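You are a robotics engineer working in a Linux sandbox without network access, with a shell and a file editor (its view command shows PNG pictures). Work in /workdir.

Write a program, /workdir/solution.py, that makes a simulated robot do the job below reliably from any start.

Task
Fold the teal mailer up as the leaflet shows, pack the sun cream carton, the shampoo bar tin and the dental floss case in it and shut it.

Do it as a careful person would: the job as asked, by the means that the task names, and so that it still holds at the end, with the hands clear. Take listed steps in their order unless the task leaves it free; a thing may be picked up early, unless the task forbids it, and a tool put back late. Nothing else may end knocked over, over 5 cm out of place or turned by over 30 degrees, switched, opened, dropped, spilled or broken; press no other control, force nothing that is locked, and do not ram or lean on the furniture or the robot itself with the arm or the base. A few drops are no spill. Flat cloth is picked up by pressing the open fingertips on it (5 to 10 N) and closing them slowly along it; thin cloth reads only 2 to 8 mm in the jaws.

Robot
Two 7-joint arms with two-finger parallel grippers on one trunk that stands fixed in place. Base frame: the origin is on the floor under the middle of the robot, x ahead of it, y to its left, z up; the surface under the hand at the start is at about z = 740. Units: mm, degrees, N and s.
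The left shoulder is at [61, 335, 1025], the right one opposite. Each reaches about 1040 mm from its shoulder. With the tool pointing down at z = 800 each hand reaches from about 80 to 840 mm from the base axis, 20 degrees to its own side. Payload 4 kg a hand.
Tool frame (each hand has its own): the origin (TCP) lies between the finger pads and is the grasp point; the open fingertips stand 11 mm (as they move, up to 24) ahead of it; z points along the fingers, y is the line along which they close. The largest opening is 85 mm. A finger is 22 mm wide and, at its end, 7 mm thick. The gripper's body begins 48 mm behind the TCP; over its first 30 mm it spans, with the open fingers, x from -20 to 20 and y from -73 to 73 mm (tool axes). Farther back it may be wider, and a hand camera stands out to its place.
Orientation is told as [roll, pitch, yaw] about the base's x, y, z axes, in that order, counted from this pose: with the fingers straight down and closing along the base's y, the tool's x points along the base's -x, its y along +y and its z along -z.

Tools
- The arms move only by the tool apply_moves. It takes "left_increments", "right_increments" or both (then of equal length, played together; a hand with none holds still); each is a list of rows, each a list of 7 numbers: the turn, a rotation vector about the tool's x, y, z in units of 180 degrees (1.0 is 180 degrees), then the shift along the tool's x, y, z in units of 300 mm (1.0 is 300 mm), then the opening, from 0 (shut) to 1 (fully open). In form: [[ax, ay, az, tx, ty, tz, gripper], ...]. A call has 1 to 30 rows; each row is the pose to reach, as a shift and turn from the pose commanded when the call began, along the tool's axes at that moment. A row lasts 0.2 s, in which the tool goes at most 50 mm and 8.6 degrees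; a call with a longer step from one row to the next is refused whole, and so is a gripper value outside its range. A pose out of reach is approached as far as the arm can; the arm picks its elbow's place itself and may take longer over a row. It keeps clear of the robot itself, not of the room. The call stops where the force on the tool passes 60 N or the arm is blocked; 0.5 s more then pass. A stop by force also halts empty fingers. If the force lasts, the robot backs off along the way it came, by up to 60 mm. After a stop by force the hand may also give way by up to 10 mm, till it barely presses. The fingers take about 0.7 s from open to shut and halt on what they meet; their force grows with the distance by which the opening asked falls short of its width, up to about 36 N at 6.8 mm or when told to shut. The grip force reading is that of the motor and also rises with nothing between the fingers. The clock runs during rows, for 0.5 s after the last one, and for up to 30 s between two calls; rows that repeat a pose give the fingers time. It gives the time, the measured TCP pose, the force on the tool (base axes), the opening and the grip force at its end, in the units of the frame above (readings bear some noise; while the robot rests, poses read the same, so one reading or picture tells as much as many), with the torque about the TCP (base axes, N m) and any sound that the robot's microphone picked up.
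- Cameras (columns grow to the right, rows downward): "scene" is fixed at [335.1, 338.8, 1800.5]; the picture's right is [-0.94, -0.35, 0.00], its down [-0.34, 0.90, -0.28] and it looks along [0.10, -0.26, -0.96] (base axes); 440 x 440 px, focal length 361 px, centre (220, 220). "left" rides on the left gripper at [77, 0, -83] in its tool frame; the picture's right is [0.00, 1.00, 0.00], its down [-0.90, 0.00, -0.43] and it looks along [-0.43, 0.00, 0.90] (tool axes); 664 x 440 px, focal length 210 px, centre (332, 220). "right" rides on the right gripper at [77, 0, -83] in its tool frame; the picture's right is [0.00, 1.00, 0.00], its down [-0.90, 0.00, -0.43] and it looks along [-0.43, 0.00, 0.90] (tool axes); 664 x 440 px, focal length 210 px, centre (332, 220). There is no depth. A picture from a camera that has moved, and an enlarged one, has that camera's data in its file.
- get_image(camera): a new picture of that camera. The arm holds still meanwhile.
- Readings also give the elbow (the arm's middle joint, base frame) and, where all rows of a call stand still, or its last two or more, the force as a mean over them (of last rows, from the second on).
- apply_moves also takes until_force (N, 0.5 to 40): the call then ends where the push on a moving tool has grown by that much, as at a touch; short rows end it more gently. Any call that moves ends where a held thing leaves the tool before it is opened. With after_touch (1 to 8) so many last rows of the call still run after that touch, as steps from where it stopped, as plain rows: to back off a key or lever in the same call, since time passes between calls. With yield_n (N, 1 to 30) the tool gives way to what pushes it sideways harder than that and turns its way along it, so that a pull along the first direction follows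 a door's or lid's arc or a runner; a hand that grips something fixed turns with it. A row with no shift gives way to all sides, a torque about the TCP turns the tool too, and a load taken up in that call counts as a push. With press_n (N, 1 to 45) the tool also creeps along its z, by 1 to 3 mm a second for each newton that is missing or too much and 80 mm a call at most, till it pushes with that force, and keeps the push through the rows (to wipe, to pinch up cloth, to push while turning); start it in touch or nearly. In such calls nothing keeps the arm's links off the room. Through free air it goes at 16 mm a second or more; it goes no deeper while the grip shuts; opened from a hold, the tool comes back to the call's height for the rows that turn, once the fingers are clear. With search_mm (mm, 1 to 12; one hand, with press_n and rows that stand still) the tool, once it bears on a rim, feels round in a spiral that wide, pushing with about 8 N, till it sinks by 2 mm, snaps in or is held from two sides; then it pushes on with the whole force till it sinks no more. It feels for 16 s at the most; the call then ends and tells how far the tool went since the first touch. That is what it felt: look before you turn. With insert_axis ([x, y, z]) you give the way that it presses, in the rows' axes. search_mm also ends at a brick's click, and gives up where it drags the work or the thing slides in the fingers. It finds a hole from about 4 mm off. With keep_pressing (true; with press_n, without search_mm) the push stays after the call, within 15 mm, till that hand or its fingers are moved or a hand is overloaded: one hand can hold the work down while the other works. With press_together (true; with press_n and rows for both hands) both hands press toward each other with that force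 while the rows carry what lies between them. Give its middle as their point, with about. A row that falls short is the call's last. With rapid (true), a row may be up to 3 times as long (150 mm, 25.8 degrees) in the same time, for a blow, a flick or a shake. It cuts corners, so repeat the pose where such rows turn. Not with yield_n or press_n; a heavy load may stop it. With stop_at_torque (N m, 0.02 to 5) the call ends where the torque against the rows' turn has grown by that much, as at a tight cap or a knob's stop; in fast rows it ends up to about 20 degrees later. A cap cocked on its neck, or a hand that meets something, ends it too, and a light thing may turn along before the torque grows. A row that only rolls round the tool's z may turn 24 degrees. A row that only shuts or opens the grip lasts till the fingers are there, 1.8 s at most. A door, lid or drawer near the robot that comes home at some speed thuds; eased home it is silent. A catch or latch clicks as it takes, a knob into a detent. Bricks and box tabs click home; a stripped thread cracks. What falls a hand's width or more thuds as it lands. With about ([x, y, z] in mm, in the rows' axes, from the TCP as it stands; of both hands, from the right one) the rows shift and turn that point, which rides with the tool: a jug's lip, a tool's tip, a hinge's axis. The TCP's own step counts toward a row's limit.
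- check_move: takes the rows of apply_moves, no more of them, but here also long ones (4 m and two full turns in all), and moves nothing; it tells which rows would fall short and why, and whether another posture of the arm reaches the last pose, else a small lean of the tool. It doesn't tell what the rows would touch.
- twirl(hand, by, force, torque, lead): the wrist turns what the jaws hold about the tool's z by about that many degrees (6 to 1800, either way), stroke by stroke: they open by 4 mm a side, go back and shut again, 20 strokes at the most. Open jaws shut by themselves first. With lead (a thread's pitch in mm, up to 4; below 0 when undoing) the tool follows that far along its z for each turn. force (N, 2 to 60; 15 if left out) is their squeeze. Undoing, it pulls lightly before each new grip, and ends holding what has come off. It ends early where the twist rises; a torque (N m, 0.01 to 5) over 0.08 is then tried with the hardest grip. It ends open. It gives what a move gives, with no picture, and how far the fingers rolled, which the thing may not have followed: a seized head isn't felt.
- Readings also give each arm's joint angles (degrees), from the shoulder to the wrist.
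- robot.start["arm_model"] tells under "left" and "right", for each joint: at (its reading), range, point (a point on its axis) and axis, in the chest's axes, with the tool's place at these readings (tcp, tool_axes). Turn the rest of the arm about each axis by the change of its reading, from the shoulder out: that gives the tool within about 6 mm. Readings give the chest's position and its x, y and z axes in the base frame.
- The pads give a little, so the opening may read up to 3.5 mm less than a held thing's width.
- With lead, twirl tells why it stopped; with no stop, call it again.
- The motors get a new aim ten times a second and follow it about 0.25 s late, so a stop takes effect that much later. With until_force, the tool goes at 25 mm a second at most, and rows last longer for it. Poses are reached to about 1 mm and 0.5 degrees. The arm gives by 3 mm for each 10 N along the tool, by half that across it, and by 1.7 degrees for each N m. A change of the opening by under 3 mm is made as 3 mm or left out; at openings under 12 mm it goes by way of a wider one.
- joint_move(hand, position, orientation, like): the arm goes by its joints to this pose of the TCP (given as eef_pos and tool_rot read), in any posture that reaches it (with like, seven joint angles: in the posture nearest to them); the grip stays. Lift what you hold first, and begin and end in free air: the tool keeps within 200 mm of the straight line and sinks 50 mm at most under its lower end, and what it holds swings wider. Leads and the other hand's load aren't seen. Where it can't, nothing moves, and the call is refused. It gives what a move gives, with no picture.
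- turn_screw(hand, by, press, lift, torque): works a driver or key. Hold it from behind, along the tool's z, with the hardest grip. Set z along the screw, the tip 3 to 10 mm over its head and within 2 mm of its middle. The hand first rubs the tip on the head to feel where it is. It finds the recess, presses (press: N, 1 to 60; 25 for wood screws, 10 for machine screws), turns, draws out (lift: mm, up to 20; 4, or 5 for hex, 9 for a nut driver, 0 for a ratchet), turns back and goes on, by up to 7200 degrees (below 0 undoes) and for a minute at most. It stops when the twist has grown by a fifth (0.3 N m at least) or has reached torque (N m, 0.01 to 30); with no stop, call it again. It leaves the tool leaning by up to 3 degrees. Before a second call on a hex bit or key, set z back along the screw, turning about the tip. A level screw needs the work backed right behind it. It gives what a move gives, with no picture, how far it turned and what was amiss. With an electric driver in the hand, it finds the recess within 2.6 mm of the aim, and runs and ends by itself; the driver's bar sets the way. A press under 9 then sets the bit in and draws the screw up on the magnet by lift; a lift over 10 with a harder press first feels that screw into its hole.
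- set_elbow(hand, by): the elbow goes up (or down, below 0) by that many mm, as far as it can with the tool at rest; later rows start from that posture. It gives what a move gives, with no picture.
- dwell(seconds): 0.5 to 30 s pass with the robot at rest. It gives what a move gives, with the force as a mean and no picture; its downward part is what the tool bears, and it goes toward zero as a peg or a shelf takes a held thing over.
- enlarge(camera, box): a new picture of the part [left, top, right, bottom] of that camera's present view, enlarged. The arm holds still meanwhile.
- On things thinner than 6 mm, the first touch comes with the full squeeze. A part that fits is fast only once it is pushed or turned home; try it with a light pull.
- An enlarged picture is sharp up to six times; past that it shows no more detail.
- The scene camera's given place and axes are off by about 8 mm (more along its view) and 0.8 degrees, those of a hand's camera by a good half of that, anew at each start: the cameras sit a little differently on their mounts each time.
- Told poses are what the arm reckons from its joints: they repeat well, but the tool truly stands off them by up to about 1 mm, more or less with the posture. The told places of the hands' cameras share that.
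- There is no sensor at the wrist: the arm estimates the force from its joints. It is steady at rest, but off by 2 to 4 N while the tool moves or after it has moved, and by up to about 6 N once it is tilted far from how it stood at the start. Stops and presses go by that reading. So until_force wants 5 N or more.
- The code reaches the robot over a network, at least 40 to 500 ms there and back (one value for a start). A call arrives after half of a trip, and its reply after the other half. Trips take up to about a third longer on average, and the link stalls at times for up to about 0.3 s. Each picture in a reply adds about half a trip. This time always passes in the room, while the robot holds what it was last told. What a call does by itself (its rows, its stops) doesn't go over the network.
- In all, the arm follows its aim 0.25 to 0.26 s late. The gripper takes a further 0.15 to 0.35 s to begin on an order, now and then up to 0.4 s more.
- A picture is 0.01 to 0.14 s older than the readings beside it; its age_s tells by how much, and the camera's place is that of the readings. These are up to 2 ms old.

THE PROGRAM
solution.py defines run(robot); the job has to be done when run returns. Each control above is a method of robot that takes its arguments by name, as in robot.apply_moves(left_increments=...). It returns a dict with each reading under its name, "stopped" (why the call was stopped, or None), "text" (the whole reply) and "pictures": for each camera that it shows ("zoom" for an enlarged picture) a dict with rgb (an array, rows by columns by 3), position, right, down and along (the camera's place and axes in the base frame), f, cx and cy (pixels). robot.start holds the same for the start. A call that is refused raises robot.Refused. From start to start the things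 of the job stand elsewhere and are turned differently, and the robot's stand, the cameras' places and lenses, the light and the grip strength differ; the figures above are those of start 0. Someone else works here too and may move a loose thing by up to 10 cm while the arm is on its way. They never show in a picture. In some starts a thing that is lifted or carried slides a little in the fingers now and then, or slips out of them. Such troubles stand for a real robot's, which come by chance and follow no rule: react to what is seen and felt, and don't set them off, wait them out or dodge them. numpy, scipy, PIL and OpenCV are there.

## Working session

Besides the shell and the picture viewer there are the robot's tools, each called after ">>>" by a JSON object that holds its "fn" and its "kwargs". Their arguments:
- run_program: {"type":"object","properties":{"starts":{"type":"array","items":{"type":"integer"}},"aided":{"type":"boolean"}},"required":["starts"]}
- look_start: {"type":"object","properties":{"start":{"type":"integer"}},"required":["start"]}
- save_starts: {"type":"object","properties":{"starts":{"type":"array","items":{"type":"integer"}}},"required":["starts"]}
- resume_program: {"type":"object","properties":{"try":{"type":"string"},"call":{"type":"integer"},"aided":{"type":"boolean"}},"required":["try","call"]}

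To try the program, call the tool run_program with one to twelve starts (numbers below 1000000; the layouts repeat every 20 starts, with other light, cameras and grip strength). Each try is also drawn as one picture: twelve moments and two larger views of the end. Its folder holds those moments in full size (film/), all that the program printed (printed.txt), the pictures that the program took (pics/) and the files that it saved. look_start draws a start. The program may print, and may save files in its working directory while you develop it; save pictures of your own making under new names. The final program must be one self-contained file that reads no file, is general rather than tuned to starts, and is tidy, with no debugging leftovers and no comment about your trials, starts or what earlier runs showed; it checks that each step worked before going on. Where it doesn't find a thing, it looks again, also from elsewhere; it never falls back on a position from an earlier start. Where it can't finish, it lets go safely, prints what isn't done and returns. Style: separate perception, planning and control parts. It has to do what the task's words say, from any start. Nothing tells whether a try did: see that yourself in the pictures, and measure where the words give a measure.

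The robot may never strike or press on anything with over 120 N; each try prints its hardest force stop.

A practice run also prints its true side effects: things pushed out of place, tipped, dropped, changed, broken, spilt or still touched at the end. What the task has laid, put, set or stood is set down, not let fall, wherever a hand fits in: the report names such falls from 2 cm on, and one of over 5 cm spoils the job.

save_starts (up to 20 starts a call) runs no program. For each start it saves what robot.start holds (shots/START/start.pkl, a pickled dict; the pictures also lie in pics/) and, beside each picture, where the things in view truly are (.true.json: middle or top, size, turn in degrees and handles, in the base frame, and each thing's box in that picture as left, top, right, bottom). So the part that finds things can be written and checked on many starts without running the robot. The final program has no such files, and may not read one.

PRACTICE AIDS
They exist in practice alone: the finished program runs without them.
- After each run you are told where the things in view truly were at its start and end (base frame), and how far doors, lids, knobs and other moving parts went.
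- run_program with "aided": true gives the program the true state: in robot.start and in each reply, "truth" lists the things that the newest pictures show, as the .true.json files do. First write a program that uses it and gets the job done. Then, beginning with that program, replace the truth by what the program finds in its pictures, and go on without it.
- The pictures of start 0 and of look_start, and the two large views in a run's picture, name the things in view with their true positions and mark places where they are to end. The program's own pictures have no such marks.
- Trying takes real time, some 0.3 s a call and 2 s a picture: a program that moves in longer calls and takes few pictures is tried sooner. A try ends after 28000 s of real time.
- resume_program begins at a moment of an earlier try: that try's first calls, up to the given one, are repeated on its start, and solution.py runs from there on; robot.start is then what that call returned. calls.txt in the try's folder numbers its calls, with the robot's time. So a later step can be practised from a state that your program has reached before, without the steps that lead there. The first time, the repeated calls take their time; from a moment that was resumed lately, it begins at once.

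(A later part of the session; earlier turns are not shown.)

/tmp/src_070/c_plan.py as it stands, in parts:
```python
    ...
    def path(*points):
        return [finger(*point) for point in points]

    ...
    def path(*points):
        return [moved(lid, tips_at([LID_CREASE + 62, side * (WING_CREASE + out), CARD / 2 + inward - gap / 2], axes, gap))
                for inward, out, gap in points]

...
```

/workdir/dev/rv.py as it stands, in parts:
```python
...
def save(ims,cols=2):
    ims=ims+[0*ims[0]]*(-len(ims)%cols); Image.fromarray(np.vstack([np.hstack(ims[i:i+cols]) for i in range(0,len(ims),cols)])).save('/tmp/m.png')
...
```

View /workdir/runs/070_start56/film.png

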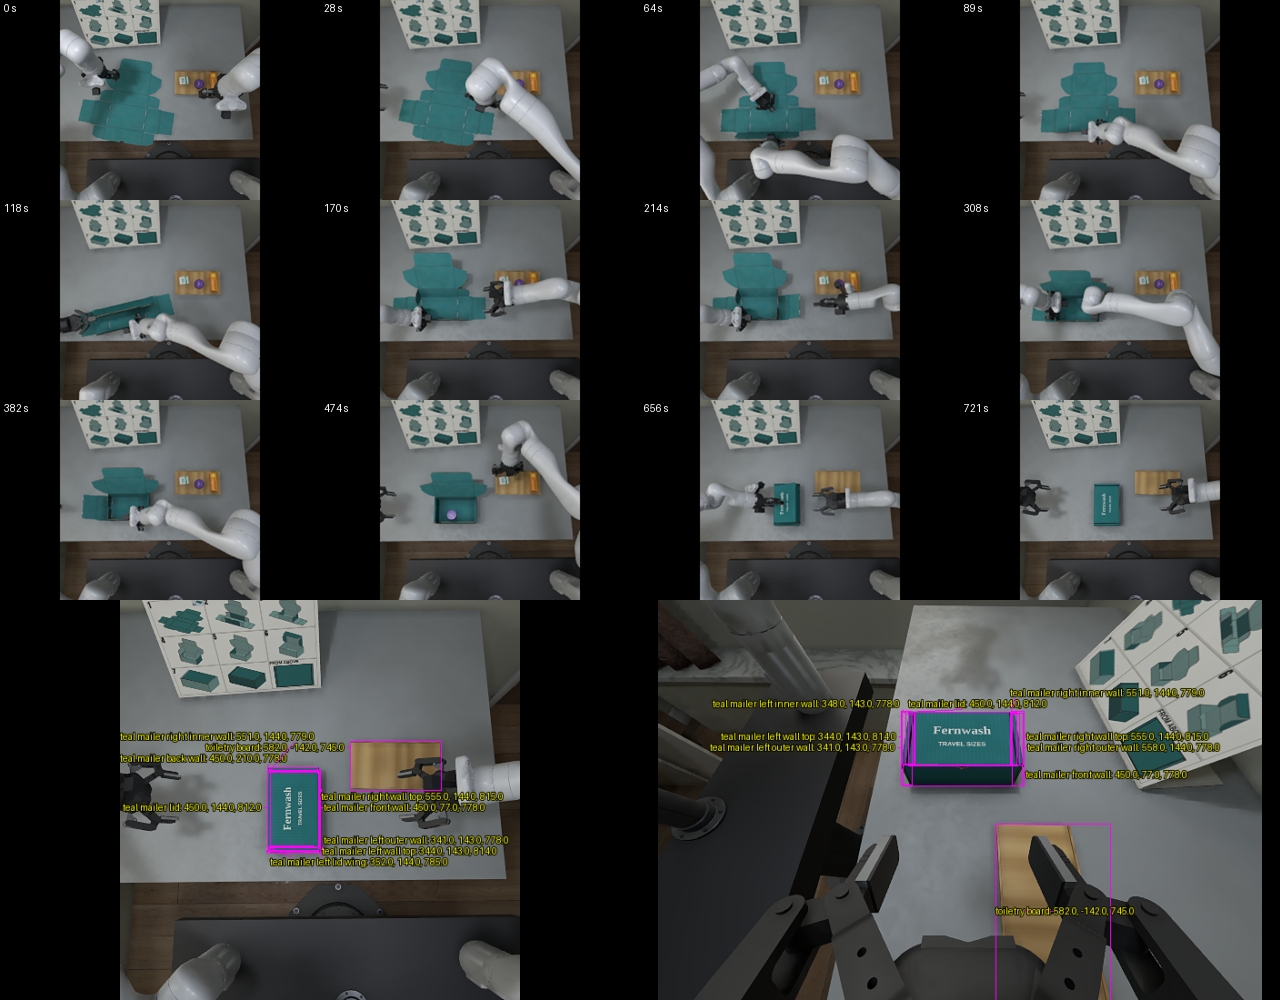

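```bash
cd /workdir/runs; cat > /tmp/mont.py <<'E'
from PIL import Image, ImageDraw
import glob,sys
run=sys.argv[1]
ds=sorted(glob.glob(f'/workdir/runs/{run}_start*'))
W,H=400,300
im=Image.new('RGB',(W*4,H*((len(ds)+3)//4)))
for i,d in enumerate(ds):
    f=Image.open(d+'/film.png').crop((120,600,520,900))
    ImageDraw.Draw(f).text((4,4),d.split('_')[-1],fill=(255,0,0))
    im.paste(f,((i%4)*W,(i//4)*H))
im.save('/tmp/m_end.png')
E
python3 /tmp/mont.py 070; for d in 070_start*; do echo $d; ls $d/pics/*.png | tail -12 | xargs -n1 basename | tr '\n' ' '; echo; done
```

```text
070_start52
294_left.png 295_right.png 305_right.png 315_left.png 316_right.png 328_left.png 329_right.png 334_left.png 338_left.png 339_right.png 364_left.png 365_right.png 
070_start53
261_left.png 262_right.png 273_right.png 283_left.png 284_right.png 296_left.png 297_right.png 302_left.png 306_left.png 307_right.png 332_left.png 333_right.png 
070_start54
261_left.png 262_right.png 273_right.png 282_left.png 283_right.png 295_left.png 296_right.png 302_left.png 306_left.png 307_right.png 331_left.png 332_right.png 
070_start55
260_left.png 261_right.png 272_right.png 281_left.png 283_right.png 294_left.png 295_right.png 301_left.png 305_left.png 306_right.png 331_left.png 332_right.png 
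070_start56
318_right.png 330_left.png 331_right.png 336_left.png 341_left.png 342_right.png 366_left.png 367_right.png 368_left.png 369_right.png 393_left.png 394_right.png 
070_start57
277_left.png 278_right.png 289_right.png 299_left.png 300_right.png 312_left.png 313_right.png 318_left.png 322_left.png 323_right.png 348_left.png 349_right.png 
070_start58
260_left.png 261_right.png 272_right.png 282_left.png 283_right.png 295_left.png 296_right.png 301_left.png 306_left.png 307_right.png 331_left.png 332_right.png 
070_start59
327_left.png 328_right.png 339_right.png 349_left.png 350_right.png 361_left.png 362_right.png 368_left.png 372_left.png 373_right.png 397_left.png 398_right.png 
070_start60
262_left.png 263_right.png 274_right.png 284_left.png 285_right.png 297_left.png 298_right.png 303_left.png 307_left.png 309_right.png 333_left.png 334_right.png 
070_start61
277_left.png 278_right.png 289_right.png 299_left.png 300_right.png 312_left.png 313_right.png 318_left.png 323_left.png 324_right.png 348_left.png 349_right.png 
```

View /tmp/m_end.png

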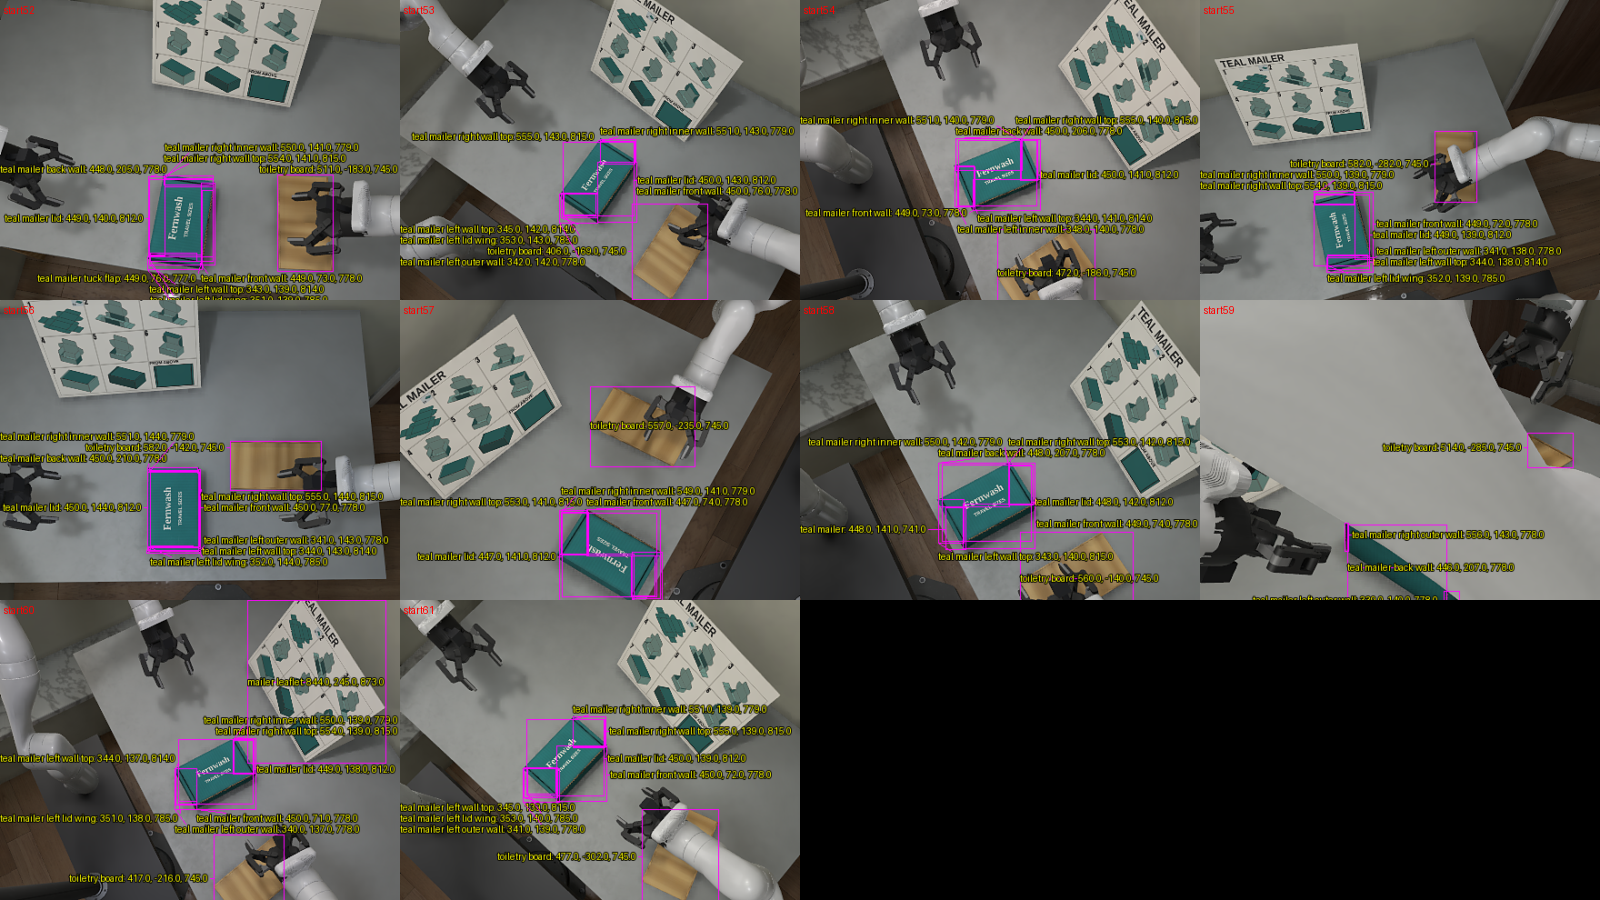

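```bash
cd /workdir/runs; cat > /tmp/mont2.py <<'E'
from PIL import Image, ImageDraw
import glob,sys,os
run=sys.argv[1]
ds=sorted(glob.glob(f'/workdir/runs/{run}_start*'))
W,H=332,220
im=Image.new('RGB',(W*5,H*4))
for i,d in enumerate(ds):
    ps=sorted(glob.glob(d+'/pics/*.png'))
    for k,p in enumerate(ps[-2:]):
        f=Image.open(p).convert('RGB').crop((166,40,498,260))
        ImageDraw.Draw(f).text((4,4),d.split('_')[-1]+' '+os.path.basename(p),fill=(255,0,0))
        im.paste(f,((i%5)*W,(2*(i//5)+k)*H))
im.save('/tmp/m_last.png')
E
python3 /tmp/mont2.py 070; ls 070_start53/pics/*.png | xargs -n1 basename | tr '\n' ' '; sed -n 1,400p /workdir/src/e_job.py
```

```text
000_left.png 000_right.png 000_scene.png 005_left.png 008_left.png 010_left.png 013_right.png 016_right.png 018_right.png 022_left.png 023_right.png 034_left.png 035_right.png 051_left.png 052_right.png 058_left.png 077_left.png 092_left.png 095_left.png 100_left.png 101_right.png 118_right.png 128_right.png 132_left.png 133_right.png 161_left.png 162_right.png 167_left.png 176_left.png 193_left.png 196_left.png 201_left.png 202_right.png 204_right.png 206_right.png 208_right.png 215_left.png 222_right.png 225_right.png 227_right.png 233_left.png 241_right.png 243_right.png 245_right.png 252_left.png 259_right.png 261_left.png 262_right.png 273_right.png 283_left.png 284_right.png 296_left.png 297_right.png 302_left.png 306_left.png 307_right.png 332_left.png 333_right.png 

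# ======================================================================================
# The job
# ======================================================================================

class Job:
    """The steps in the leaflet's order. Each one looks at what it did and tells whether it worked."""

    TRIES = 6
    WELL_SEEN = 0.45   # the support that a fit of the mailer needs

    def __init__(self, robot):
        self.robot = robot
        self.arms = Arms(robot)
        self.eyes = Eyes(self.arms)
        self.box = {}          # the mailer's state, as last seen
        self.holder = None     # the hand that holds its front wall
        self.table_edge = None
        self.items = {}        # the last sighting of each thing
        self.clicks_before = {}   # how many clicks had been heard when each side wall was begun

    def steps(self):
        """Each step's name, its method and the creases that it bends."""
        steps = [("find the mailer", self.survey, []),
                 ("fold up the front wall", self.fold_front, ["front"]),
                 ("fold up the back wall", self.fold_back, ["back", "lid"])]
        steps += [(f"fold in the {HAND[side]} ears", partial(self.fold_ears, side), ears(side)) for side in (LEFT, RIGHT)]
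        for side in (RIGHT, LEFT):
            steps += [(f"crease the {HAND[side]} wall", partial(self.crease_wall, side), wall(side)),
                      (f"lock the {HAND[side]} wall", partial(self.lock_wall, side), wall(side))]
        steps += [("slide the mailer over for packing", self.make_ready, [])]
        steps += [(f"pack the {item.name}", partial(self.pack, item), []) for item in PLACES]
        steps += [("fold the tuck flap", self.fold_tuck, ["tuck"])]
        steps += [(f"fold in the {HAND[side]} wing", partial(self.fold_wing, side), [flap("wing", side)])
                  for side in (RIGHT, LEFT)]
        return steps + [("shut the lid", self.shut, ["lid", "tuck"])]

    def run(self):
        steps = self.steps()
        while steps and self.attempt(*steps[0]):
            steps.pop(0)
        if steps:
            self.back_off()
            print("Not done:", ", ".join(name for name, _, _ in steps))
        else:
            print("The mailer is folded, packed and shut.")

    def attempt(self, name, step, creases):
        for again in range(self.TRIES):
            try:
                if again and self.box:
                    self.back_off()
                    self.look({crease: self.box.get(crease, 0) for crease in creases})
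                if step():
                    return True
                print(f"Could not {name}: it does not look right")
            except Exception as trouble:   # a mishap, a refused call or a picture that no model fits
                print(f"Could not {name}: {trouble}")
        return False

    # ---- Looking ----------------------------------------------------------------------

    def look_around(self):
        """Views of the table's middle from all sides."""
        views = []
        for side in HAND:
            for way in [*SURVEY[side], HOME[side]]:
                self.arms.go(side, way)
                views.append(self.eyes.view(side))
        return views

    def survey(self):
        """Find the flat mailer and the table's edge, and calibrate the cameras on the mailer."""
        for side in HAND:
            self.arms.jump(side, HOME[side], HOME_POSTURE[side])
        views = self.look_around()
        box, _ = find_mailer({}, views)
        if not box:
            return False
        box, mounts = calibrate(box, views)
        self.table_edge = find_table_edge(views, box["y"])
        if support(box, views) > 0.75 and self.table_edge:
            self.box, self.eyes.mounts = box, mounts
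        return bool(self.box)

    def free_hands(self):
        return [side for side in HAND if side not in self.arms.loaded]

    def park(self, box=None):
        """Take the hands that hold nothing aside."""
        ways = {side: beside(side, box or self.box) for side in self.free_hands()}
        for side, way in ways.items():
            if not np.allclose(way.tool, self.arms.aim[side].tool, atol=[0.1, 0.1, 0.1, 25]):
                self.arms.go(side, way)
                self.arms.resync(side)
            if self.arms.twisted(side):
                self.arms.jump(side, way, HOME_POSTURE[side])

    def look(self, expected=None):
        """Update the mailer's state, given the angles that some creases are now expected to have."""
        expected = expected or {}
        guess = {**self.box, **expected}
        self.park()
        views = [self.eyes.view(side) for side in self.free_hands()]
        box, share = fit_mailer(guess, views, expected)
        if share < self.WELL_SEEN:
            box, share = find_mailer(guess, views, expected)
        if share < self.WELL_SEEN and not self.arms.loaded:
            box, share = find_mailer(guess, self.look_around(), [*expected, "back", "lid"])
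        if share < self.WELL_SEEN:
            raise Mishap("the mailer is not where or as it should be")
        self.box = {**box, **ear_angles(box, views)}
        return self.box

    # ---- Handling the mailer ----------------------------------------------------------

    def play(self, strokes, **options):
        self.arms.play(strokes, frame_of(self.box), **options)

    def grasp(self):
        """The holding hand's waypoint in the mailer's frame."""
        return moved(inverse(frame_of(self.box)), self.arms.aim[self.holder])

    def hold(self, side):
        if self.holder == side:
            return
        if side == RIGHT and self.box["y"] > RIGHT_HAND_REACH:
            self.carry(LEFT, **WORK_PLACE[RIGHT])
        if self.holder:
            self.release()
            self.look()
        self.play([stroke(side, [backed(front_grasp(side), 90), front_grasp(side)], 45)])
        if not self.arms.grip(side, CARD):
            raise Mishap("the fingers missed the front wall")
        self.holder, self.box["front"] = side, 90

    def release(self):
        side, self.holder = self.holder, None
        self.arms.let_go(side, 42)
        self.arms.go(side, backed(self.arms.aim[side], 90))

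    def carry(self, side, x, y, yaw):
        """Slide the mailer to a place, and keep hold of it."""
        self.hold(side)
        grasp, goal = self.grasp(), {"x": x, "y": y, "yaw": yaw}
        self.park(goal)
        shares = np.linspace(0, 1, 2 + int(abs(yaw - self.box["yaw"]) / 15))[1:]
        path = [moved(frame_between(self.box, goal, share), grasp) for share in shares]
        self.arms.play([stroke(side, path, 20, settle=1)])
        self.box.update(goal)
        self.look()

    def set_down(self, side):
        """Lower what a hand holds until it rests on something."""
        if side == self.holder:
            self.arms.push(side, moved(frame_of(self.box), opened(front_grasp(side), None)), 8, 5)
        elif side in self.arms.loaded and self.arms.width(side) > 3 * CARD and self.arms.read(side, "finger_force") > 10:
            self.arms.push(side, raised(self.arms.aim[side], 4 - self.height(side)), 8, 4)

    def back_off(self):
        """Set down what is held, open the hands a little and draw them back and up, the holding one last."""
        for side in sorted(HAND, key=lambda side: side == self.holder):
            self.arms.resync(side)
            if self.height(side) > 220:
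                continue
            try:
                self.set_down(side)
                self.arms.let_go(side, min(OPEN, self.arms.width(side) + 20))
                self.arms.go(side, backed(self.arms.aim[side], 70))
                self.arms.go(side, raised(self.arms.aim[side], max(0, 240 - self.height(side))))
            except (Mishap, self.robot.Refused) as trouble:
                print(f"The {HAND[side]} hand is not clear: {trouble}")
        self.holder = None
        self.arms.loaded.clear()

    def height(self, side):
        return self.arms.aim[side].tool[2, 3] - TABLE

    # ---- Folding ----------------------------------------------------------------------

    def overhangs(self):
        x, wanted = apply(frame_of(self.box), LIFT_POINT)[0], overhanging_edge(self.table_edge)
        return x > NEAREST_EDGE and abs(x - wanted) < (self.table_edge - wanted) / 3 and abs(self.box["yaw"]) < 4

    def fold_front(self):
        self.look()
        for _ in range(4):
            if not self.overhangs():
                goal = dragged(self.box, self.table_edge)
                self.arms.play(plan_drag(self.box, goal))
                self.box = goal
                self.look()
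        overhang = self.table_edge - apply(frame_of(self.box), LIFT_POINT)[0]
        if not 6 < overhang < 45:
            raise Mishap("the blank does not overhang the table")
        ready, fold, leave = plan_front(overhang - FRONT_EDGE)
        self.play(ready)
        self.arms.press_down(LEFT, 32, keep_pressing=True)
        self.play(fold)
        self.arms.wait(5)
        self.play(leave)
        return self.look({"front": 80})["front"] > 65

    def fold_back(self):
        self.carry(RIGHT, max(375, self.table_edge + 145), 260, 12)
        take, fold, leave = plan_back(self.grasp(), self.box)
        self.play(take)
        if not self.arms.grip(LEFT, CARD):
            raise Mishap("the fingers missed the wing")
        self.play(fold)
        self.arms.wait(5)
        self.arms.loaded.discard(LEFT)
        self.play(leave)
        return self.look({"back": 68, "lid": -20})["back"] > 55

    def fold_ears(self, side):
        """Fold in the ears that stand out, as even a little of that would jam the side wall."""
        def standing_out():
            return [end for end, ear in zip((1, -1), ears(side)) if self.box.get(ear, 0) < 81]

        if standing_out():
            if side == RIGHT:
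                self.carry(self.holder or LEFT, **WORK_PLACE[side])
            self.hold(-side)
            for end in standing_out():
                self.play(plan_ear(side, end))
            self.look(dict.fromkeys(ears(side), 85))
        return not standing_out()

    def crease_wall(self, side):
        outer, top, inner = wall(side)
        if self.box.get(outer, 0) < 25:
            if side == LEFT:
                self.carry(RIGHT, **WORK_PLACE[side])
            if not self.fold_ears(side):
                raise Mishap("an ear stands out")
            self.hold(-side)
            self.play(plan_crease_wall(side, self.grasp(), is_bent(side, self.box)))
            self.look({outer: 40, top: self.box.get(top, 0), inner: self.box.get(inner, 0)})
        return self.box[outer] >= 25

    def roll_wall(self, side):
        erect, roll = plan_roll(side, is_bent(side, self.box))
        self.play(erect)
        self.play(roll, until_force=30)
        for strokes, home in plan_seat_tabs(side):
            self.play(strokes)
            self.arms.push(side, moved(frame_of(self.box), home), 28, 1.5)
        self.play([stroke(side, [astride(side, 95, 42)])])

    def lock_wall(self, side):
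        """Roll a wall in until both its tabs have clicked. For the first wall the left hand steadies its neighbours."""
        self.clicks_before.setdefault(side, self.arms.clicks)
        if not self.crease_wall(side):
            raise Mishap("it lies flat")
        if distance(self.box, WORK_PLACE[side]) > 40:
            self.carry(self.holder or LEFT, **WORK_PLACE[side])
        self.hold(RIGHT)
        if side == LEFT:
            self.roll_wall(side)
        else:
            press, let_go = plan_steady_ears(LEFT)
            self.play(press)
            self.release()
            self.roll_wall(side)
            self.play(let_go)
        clicked = self.arms.clicks - self.clicks_before[side] >= 2
        expected = {**dict.fromkeys(wall(side), 90), "back": 88} if clicked else dict.fromkeys(wall(side), 55)
        return self.look(expected)[wall(side)[0]] > 80 and clicked

    def fold_tuck(self):
        self.look()
        self.hold(LEFT)
        take, fold = plan_tuck(RIGHT)
        self.play(take)
        if not self.arms.grip(RIGHT, CARD):
            raise Mishap("the fingers missed the tuck flap")
        self.arms.loaded.discard(RIGHT)
        self.play(fold)
        return self.look({"tuck": 57})["tuck"] > 40

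    def fold_wing(self, side):
        self.hold(-side)
        self.play(plan_wing(side))
        self.release()   # a wing's angle shows only from the other side
        return self.look({flap("wing", side): 88})[flap("wing", side)] > 75

    def shut(self):
        if self.box["lid"] < 0:
            self.carry(RIGHT, 450, 140, 90)
            self.release()
            self.look()
        shut, leave = plan_shut()
        self.play(shut)
        self.arms.wait(5)
        self.play(leave)
        return self.look({"lid": 90, "tuck": 90, "left wing": 90, "right wing": 90})["lid"] > 84

    # ---- Packing ----------------------------------------------------------------------

    def make_ready(self):
        """Have the mailer stand free where the right hand reaches into it."""
        if self.holder or distance(self.box, PACKING_PLACE) > 25:
            self.carry(self.holder or LEFT, **PACKING_PLACE)
            self.release()
            self.look()
        return distance(self.box, PACKING_PLACE) <= 25

    def obstacles(self):
        return MAILER.border_points(MAILER.places(self.box))

    def travel(self, goal, step=45.0):
        """Take the right hand to a waypoint (base frame), clear of the mailer."""
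        self.arms.play([stroke(RIGHT, route(self.arms.aim[RIGHT], goal, self.obstacles()), step)])

    def sight_items(self):
        """Note every thing that the right hand sees on the table, and tell which these are."""
        view, found = self.eyes.view(RIGHT), set()
        for item in PLACES:
            for seen in sight_item(item, view):
                if seen.misfit < 0.38 and self.table_edge < seen.centre[0] < 800 and abs(seen.centre[1]) < 600:
                    self.items[item] = seen
                    found.add(item)
                    break
        return found

    def find(self, item):
        """Look for a thing from one place after another."""
        for way in [*ITEM_LOOKOUTS, over_mailer(self.box), over_mailer(self.box, 70)]:
            self.travel(way)
            if item in self.sight_items():
                return
        raise Mishap("it is nowhere to be seen")

    def choose_grasp(self, item):
        others = [outline_points(seen) for other, seen in self.items.items() if other != item]
        return choose_grasp(item, self.items[item], np.vstack([self.obstacles(), *others]),
                            180 if self.in_mailer(item) else 90)

    def locate(self, item):
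        """Sight a thing from right above it or, where that shows only glare, from nearby."""
        if item not in self.items:
            self.find(item)
        for _ in range(4):
            before = self.items[item]
            way = above(before, self.choose_grasp(item)[0], self.box)
            for aside in (0, 70):
                self.travel(moved(shift(0, -aside, 0), way))
                if item in self.sight_items():
                    break
            else:
                self.find(item)
            if np.linalg.norm(self.items[item].centre - before.centre) < 15:
                break
        return self.items[item]

    def place_of(self, item):
        """A thing's u and v."""
        return apply(inverse(frame_of(self.box)), [*self.items[item].centre, TABLE])[:2]

    def in_mailer(self, item):
        return bool(np.all(np.abs(self.place_of(item)) < [HALF_DEPTH, HALF_WIDTH]))

    def at_mailer(self, item):
        u, v = self.place_of(item)
        return abs(u) < 160 and v > -190

    def hemmed_in(self, item):
        """Whether a thing has fallen into the mailer where the open hand may not fit round it."""
        return self.in_mailer(item) and np.linalg.norm(self.place_of(item) - off_walls(item)) > 9

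    def draw_in(self, item):
        """Press a fingertip on a thing in the mailer and slide it away from the walls."""
        over, slide = plan_draw_in(item, self.place_of(item))
        self.park()
        self.play([stroke(LEFT, [raised(over, 130), over], 45)])
        if self.arms.push(LEFT, moved(frame_of(self.box), raised(over, 10 - OVER_WALL)), 6, 5):
            self.arms.press_down(LEFT, 7, frame_of(self.box)[:3, :3] @ slide)
        self.arms.go(LEFT, raised(self.arms.aim[LEFT], 200))
        self.follow_mailer()
        self.locate(item)

    def pick(self, item):
        """Take a located thing, once a last look from close by shows it still there; tells its width in the fingers."""
        for again in range(3):
            seen = self.locate(item) if again else self.items[item]
            camera, width = self.choose_grasp(item)
            way = item_grasp(seen.centre, TABLE + seen.floor, camera, width, 12 if self.in_mailer(item) else 20)
            self.travel(opened(raised(way, 100), OPEN), 40)
            if item in self.sight_items() and np.linalg.norm(self.items[item].centre - seen.centre) < 10:
                break
        free_above = OVER_WALL if self.at_mailer(item) else seen.size[2] + 8
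        self.arms.play([stroke(RIGHT, [raised(way, free_above)], settle=1)])
        if self.arms.push(RIGHT, way, 12, 5) or not self.arms.grip(RIGHT, width):
            raise Mishap("the fingers missed it")
        self.arms.play([stroke(RIGHT, [opened(raised(way, OVER_WALL if self.at_mailer(item) else CARRY_HEIGHT), 0)], 20)])
        return width

    def follow_mailer(self):
```

View /tmp/m_last.png

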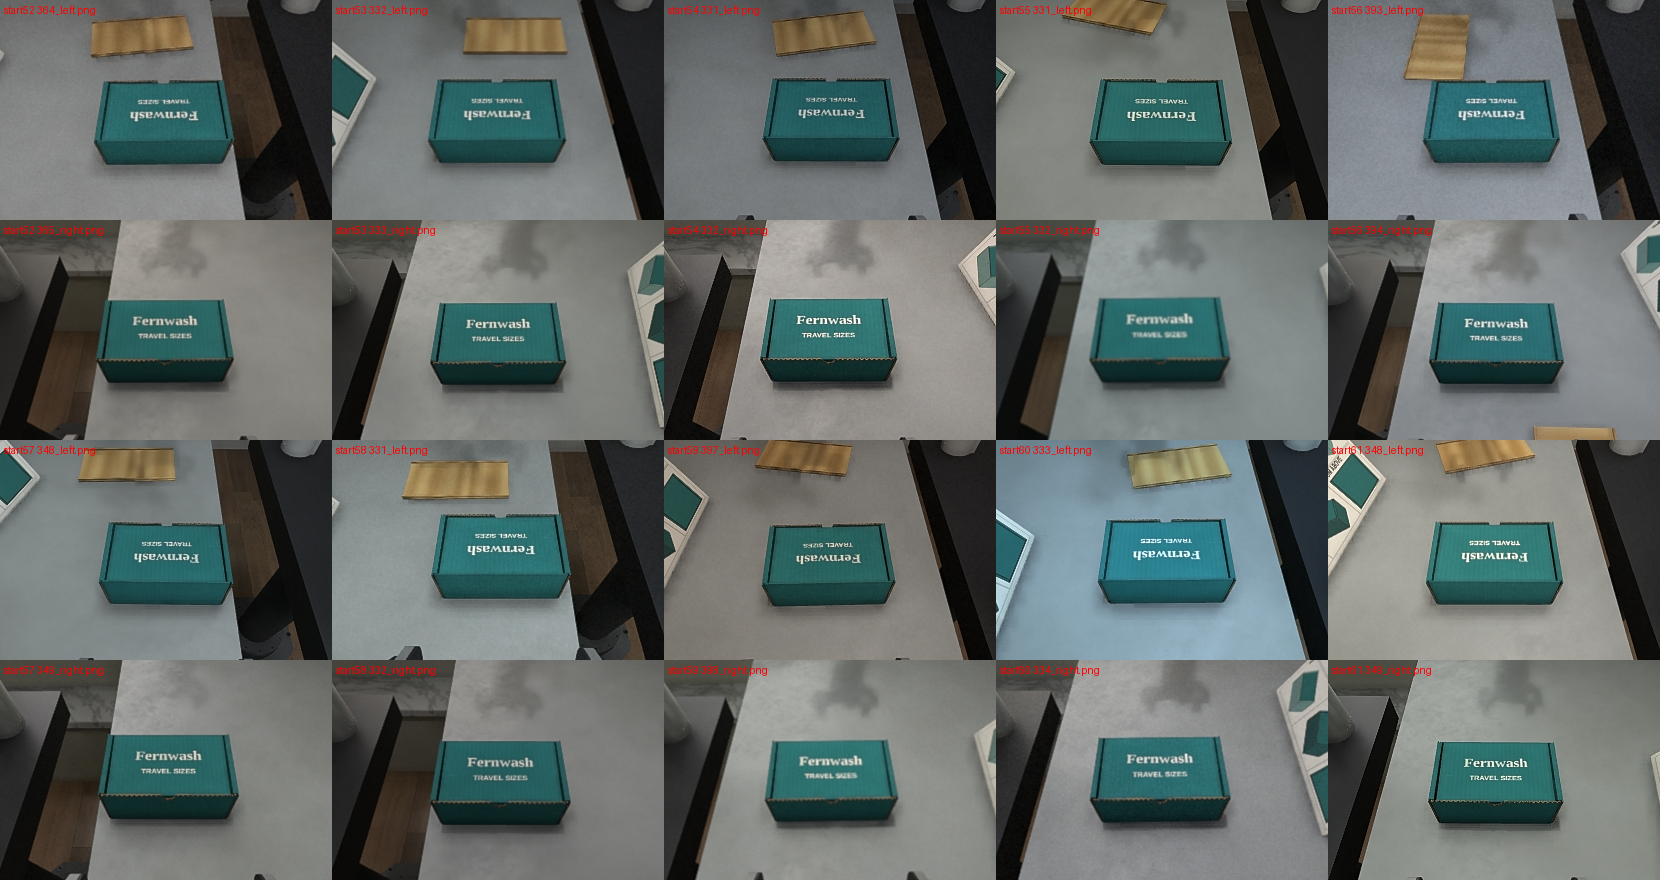

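```bash
cd /workdir/runs; cat > /tmp/mont3.py <<'E'
from PIL import Image, ImageDraw
import glob,sys,os
run=sys.argv[1]
ds=sorted(glob.glob(f'/workdir/runs/{run}_start*'))
W,H=332,260
im=Image.new('RGB',(W*5,H*2))
for i,d in enumerate(ds):
    ps=sorted(glob.glob(d+'/pics/*.png'))
    k=-13 if '56' not in d[-2:] else -17
    p=ps[k]
    f=Image.open(p).convert('RGB').crop((166,40,498,300))
    ImageDraw.Draw(f).text((4,4),d.split('_')[-1]+' '+os.path.basename(p),fill=(255,0,0))
    im.paste(f,((i%5)*W,(i//5)*H))
im.save('/tmp/m_pack.png')
E
python3 /tmp/mont3.py 070; sed -n 400,470p /workdir/src/e_job.py
```

```text
    def follow_mailer(self):
        """Look at the mailer, but keep its old place unless it has clearly been moved."""
        before = self.box
        if distance(self.look(), before) < 8:
            self.box = before

    def pack(self, item):
        if not self.make_ready():
            raise Mishap("the mailer is out of reach")
        self.locate(item)
        for _ in range(4):
            if self.hemmed_in(item):
                self.draw_in(item)
        if self.hemmed_in(item):
            print(f"The {item.name} stays where it fell in the mailer")
            return True
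        width = self.pick(item)
        outside, over, down = plan_place(item, width)
        if not self.at_mailer(item):
            self.travel(moved(frame_of(self.box), outside[0]), 30)
            self.follow_mailer()
            self.play([stroke(RIGHT, outside[1:])])
        self.play([stroke(RIGHT, [over])])
        self.arms.push(RIGHT, moved(frame_of(self.box), down), 10, 5)
        if not self.arms.has(RIGHT, width):
            raise Mishap("it slipped out of the fingers")
        if self.height(RIGHT) > down.tool[2, 3] + 25:
            self.play([stroke(RIGHT, [raised(over, 25), raised(outside[1], 25), raised(outside[0], 25)])])
            raise Mishap("something is in its way")
        self.arms.let_go(RIGHT, width + 10)
        self.play([stroke(RIGHT, [opened(raised(down, 200), None)], 40)])
        centre = apply(frame_of(self.box), [*PLACES[item], 0])[:2]
        self.items[item] = Sighting(centre, self.box["yaw"], self.items[item].size, CARD, 0)
        self.arms.go(RIGHT, over_mailer(self.box))
        return covers_card(self.items[item], self.eyes.view(RIGHT))


def run(robot):
    Job(robot).run()
```

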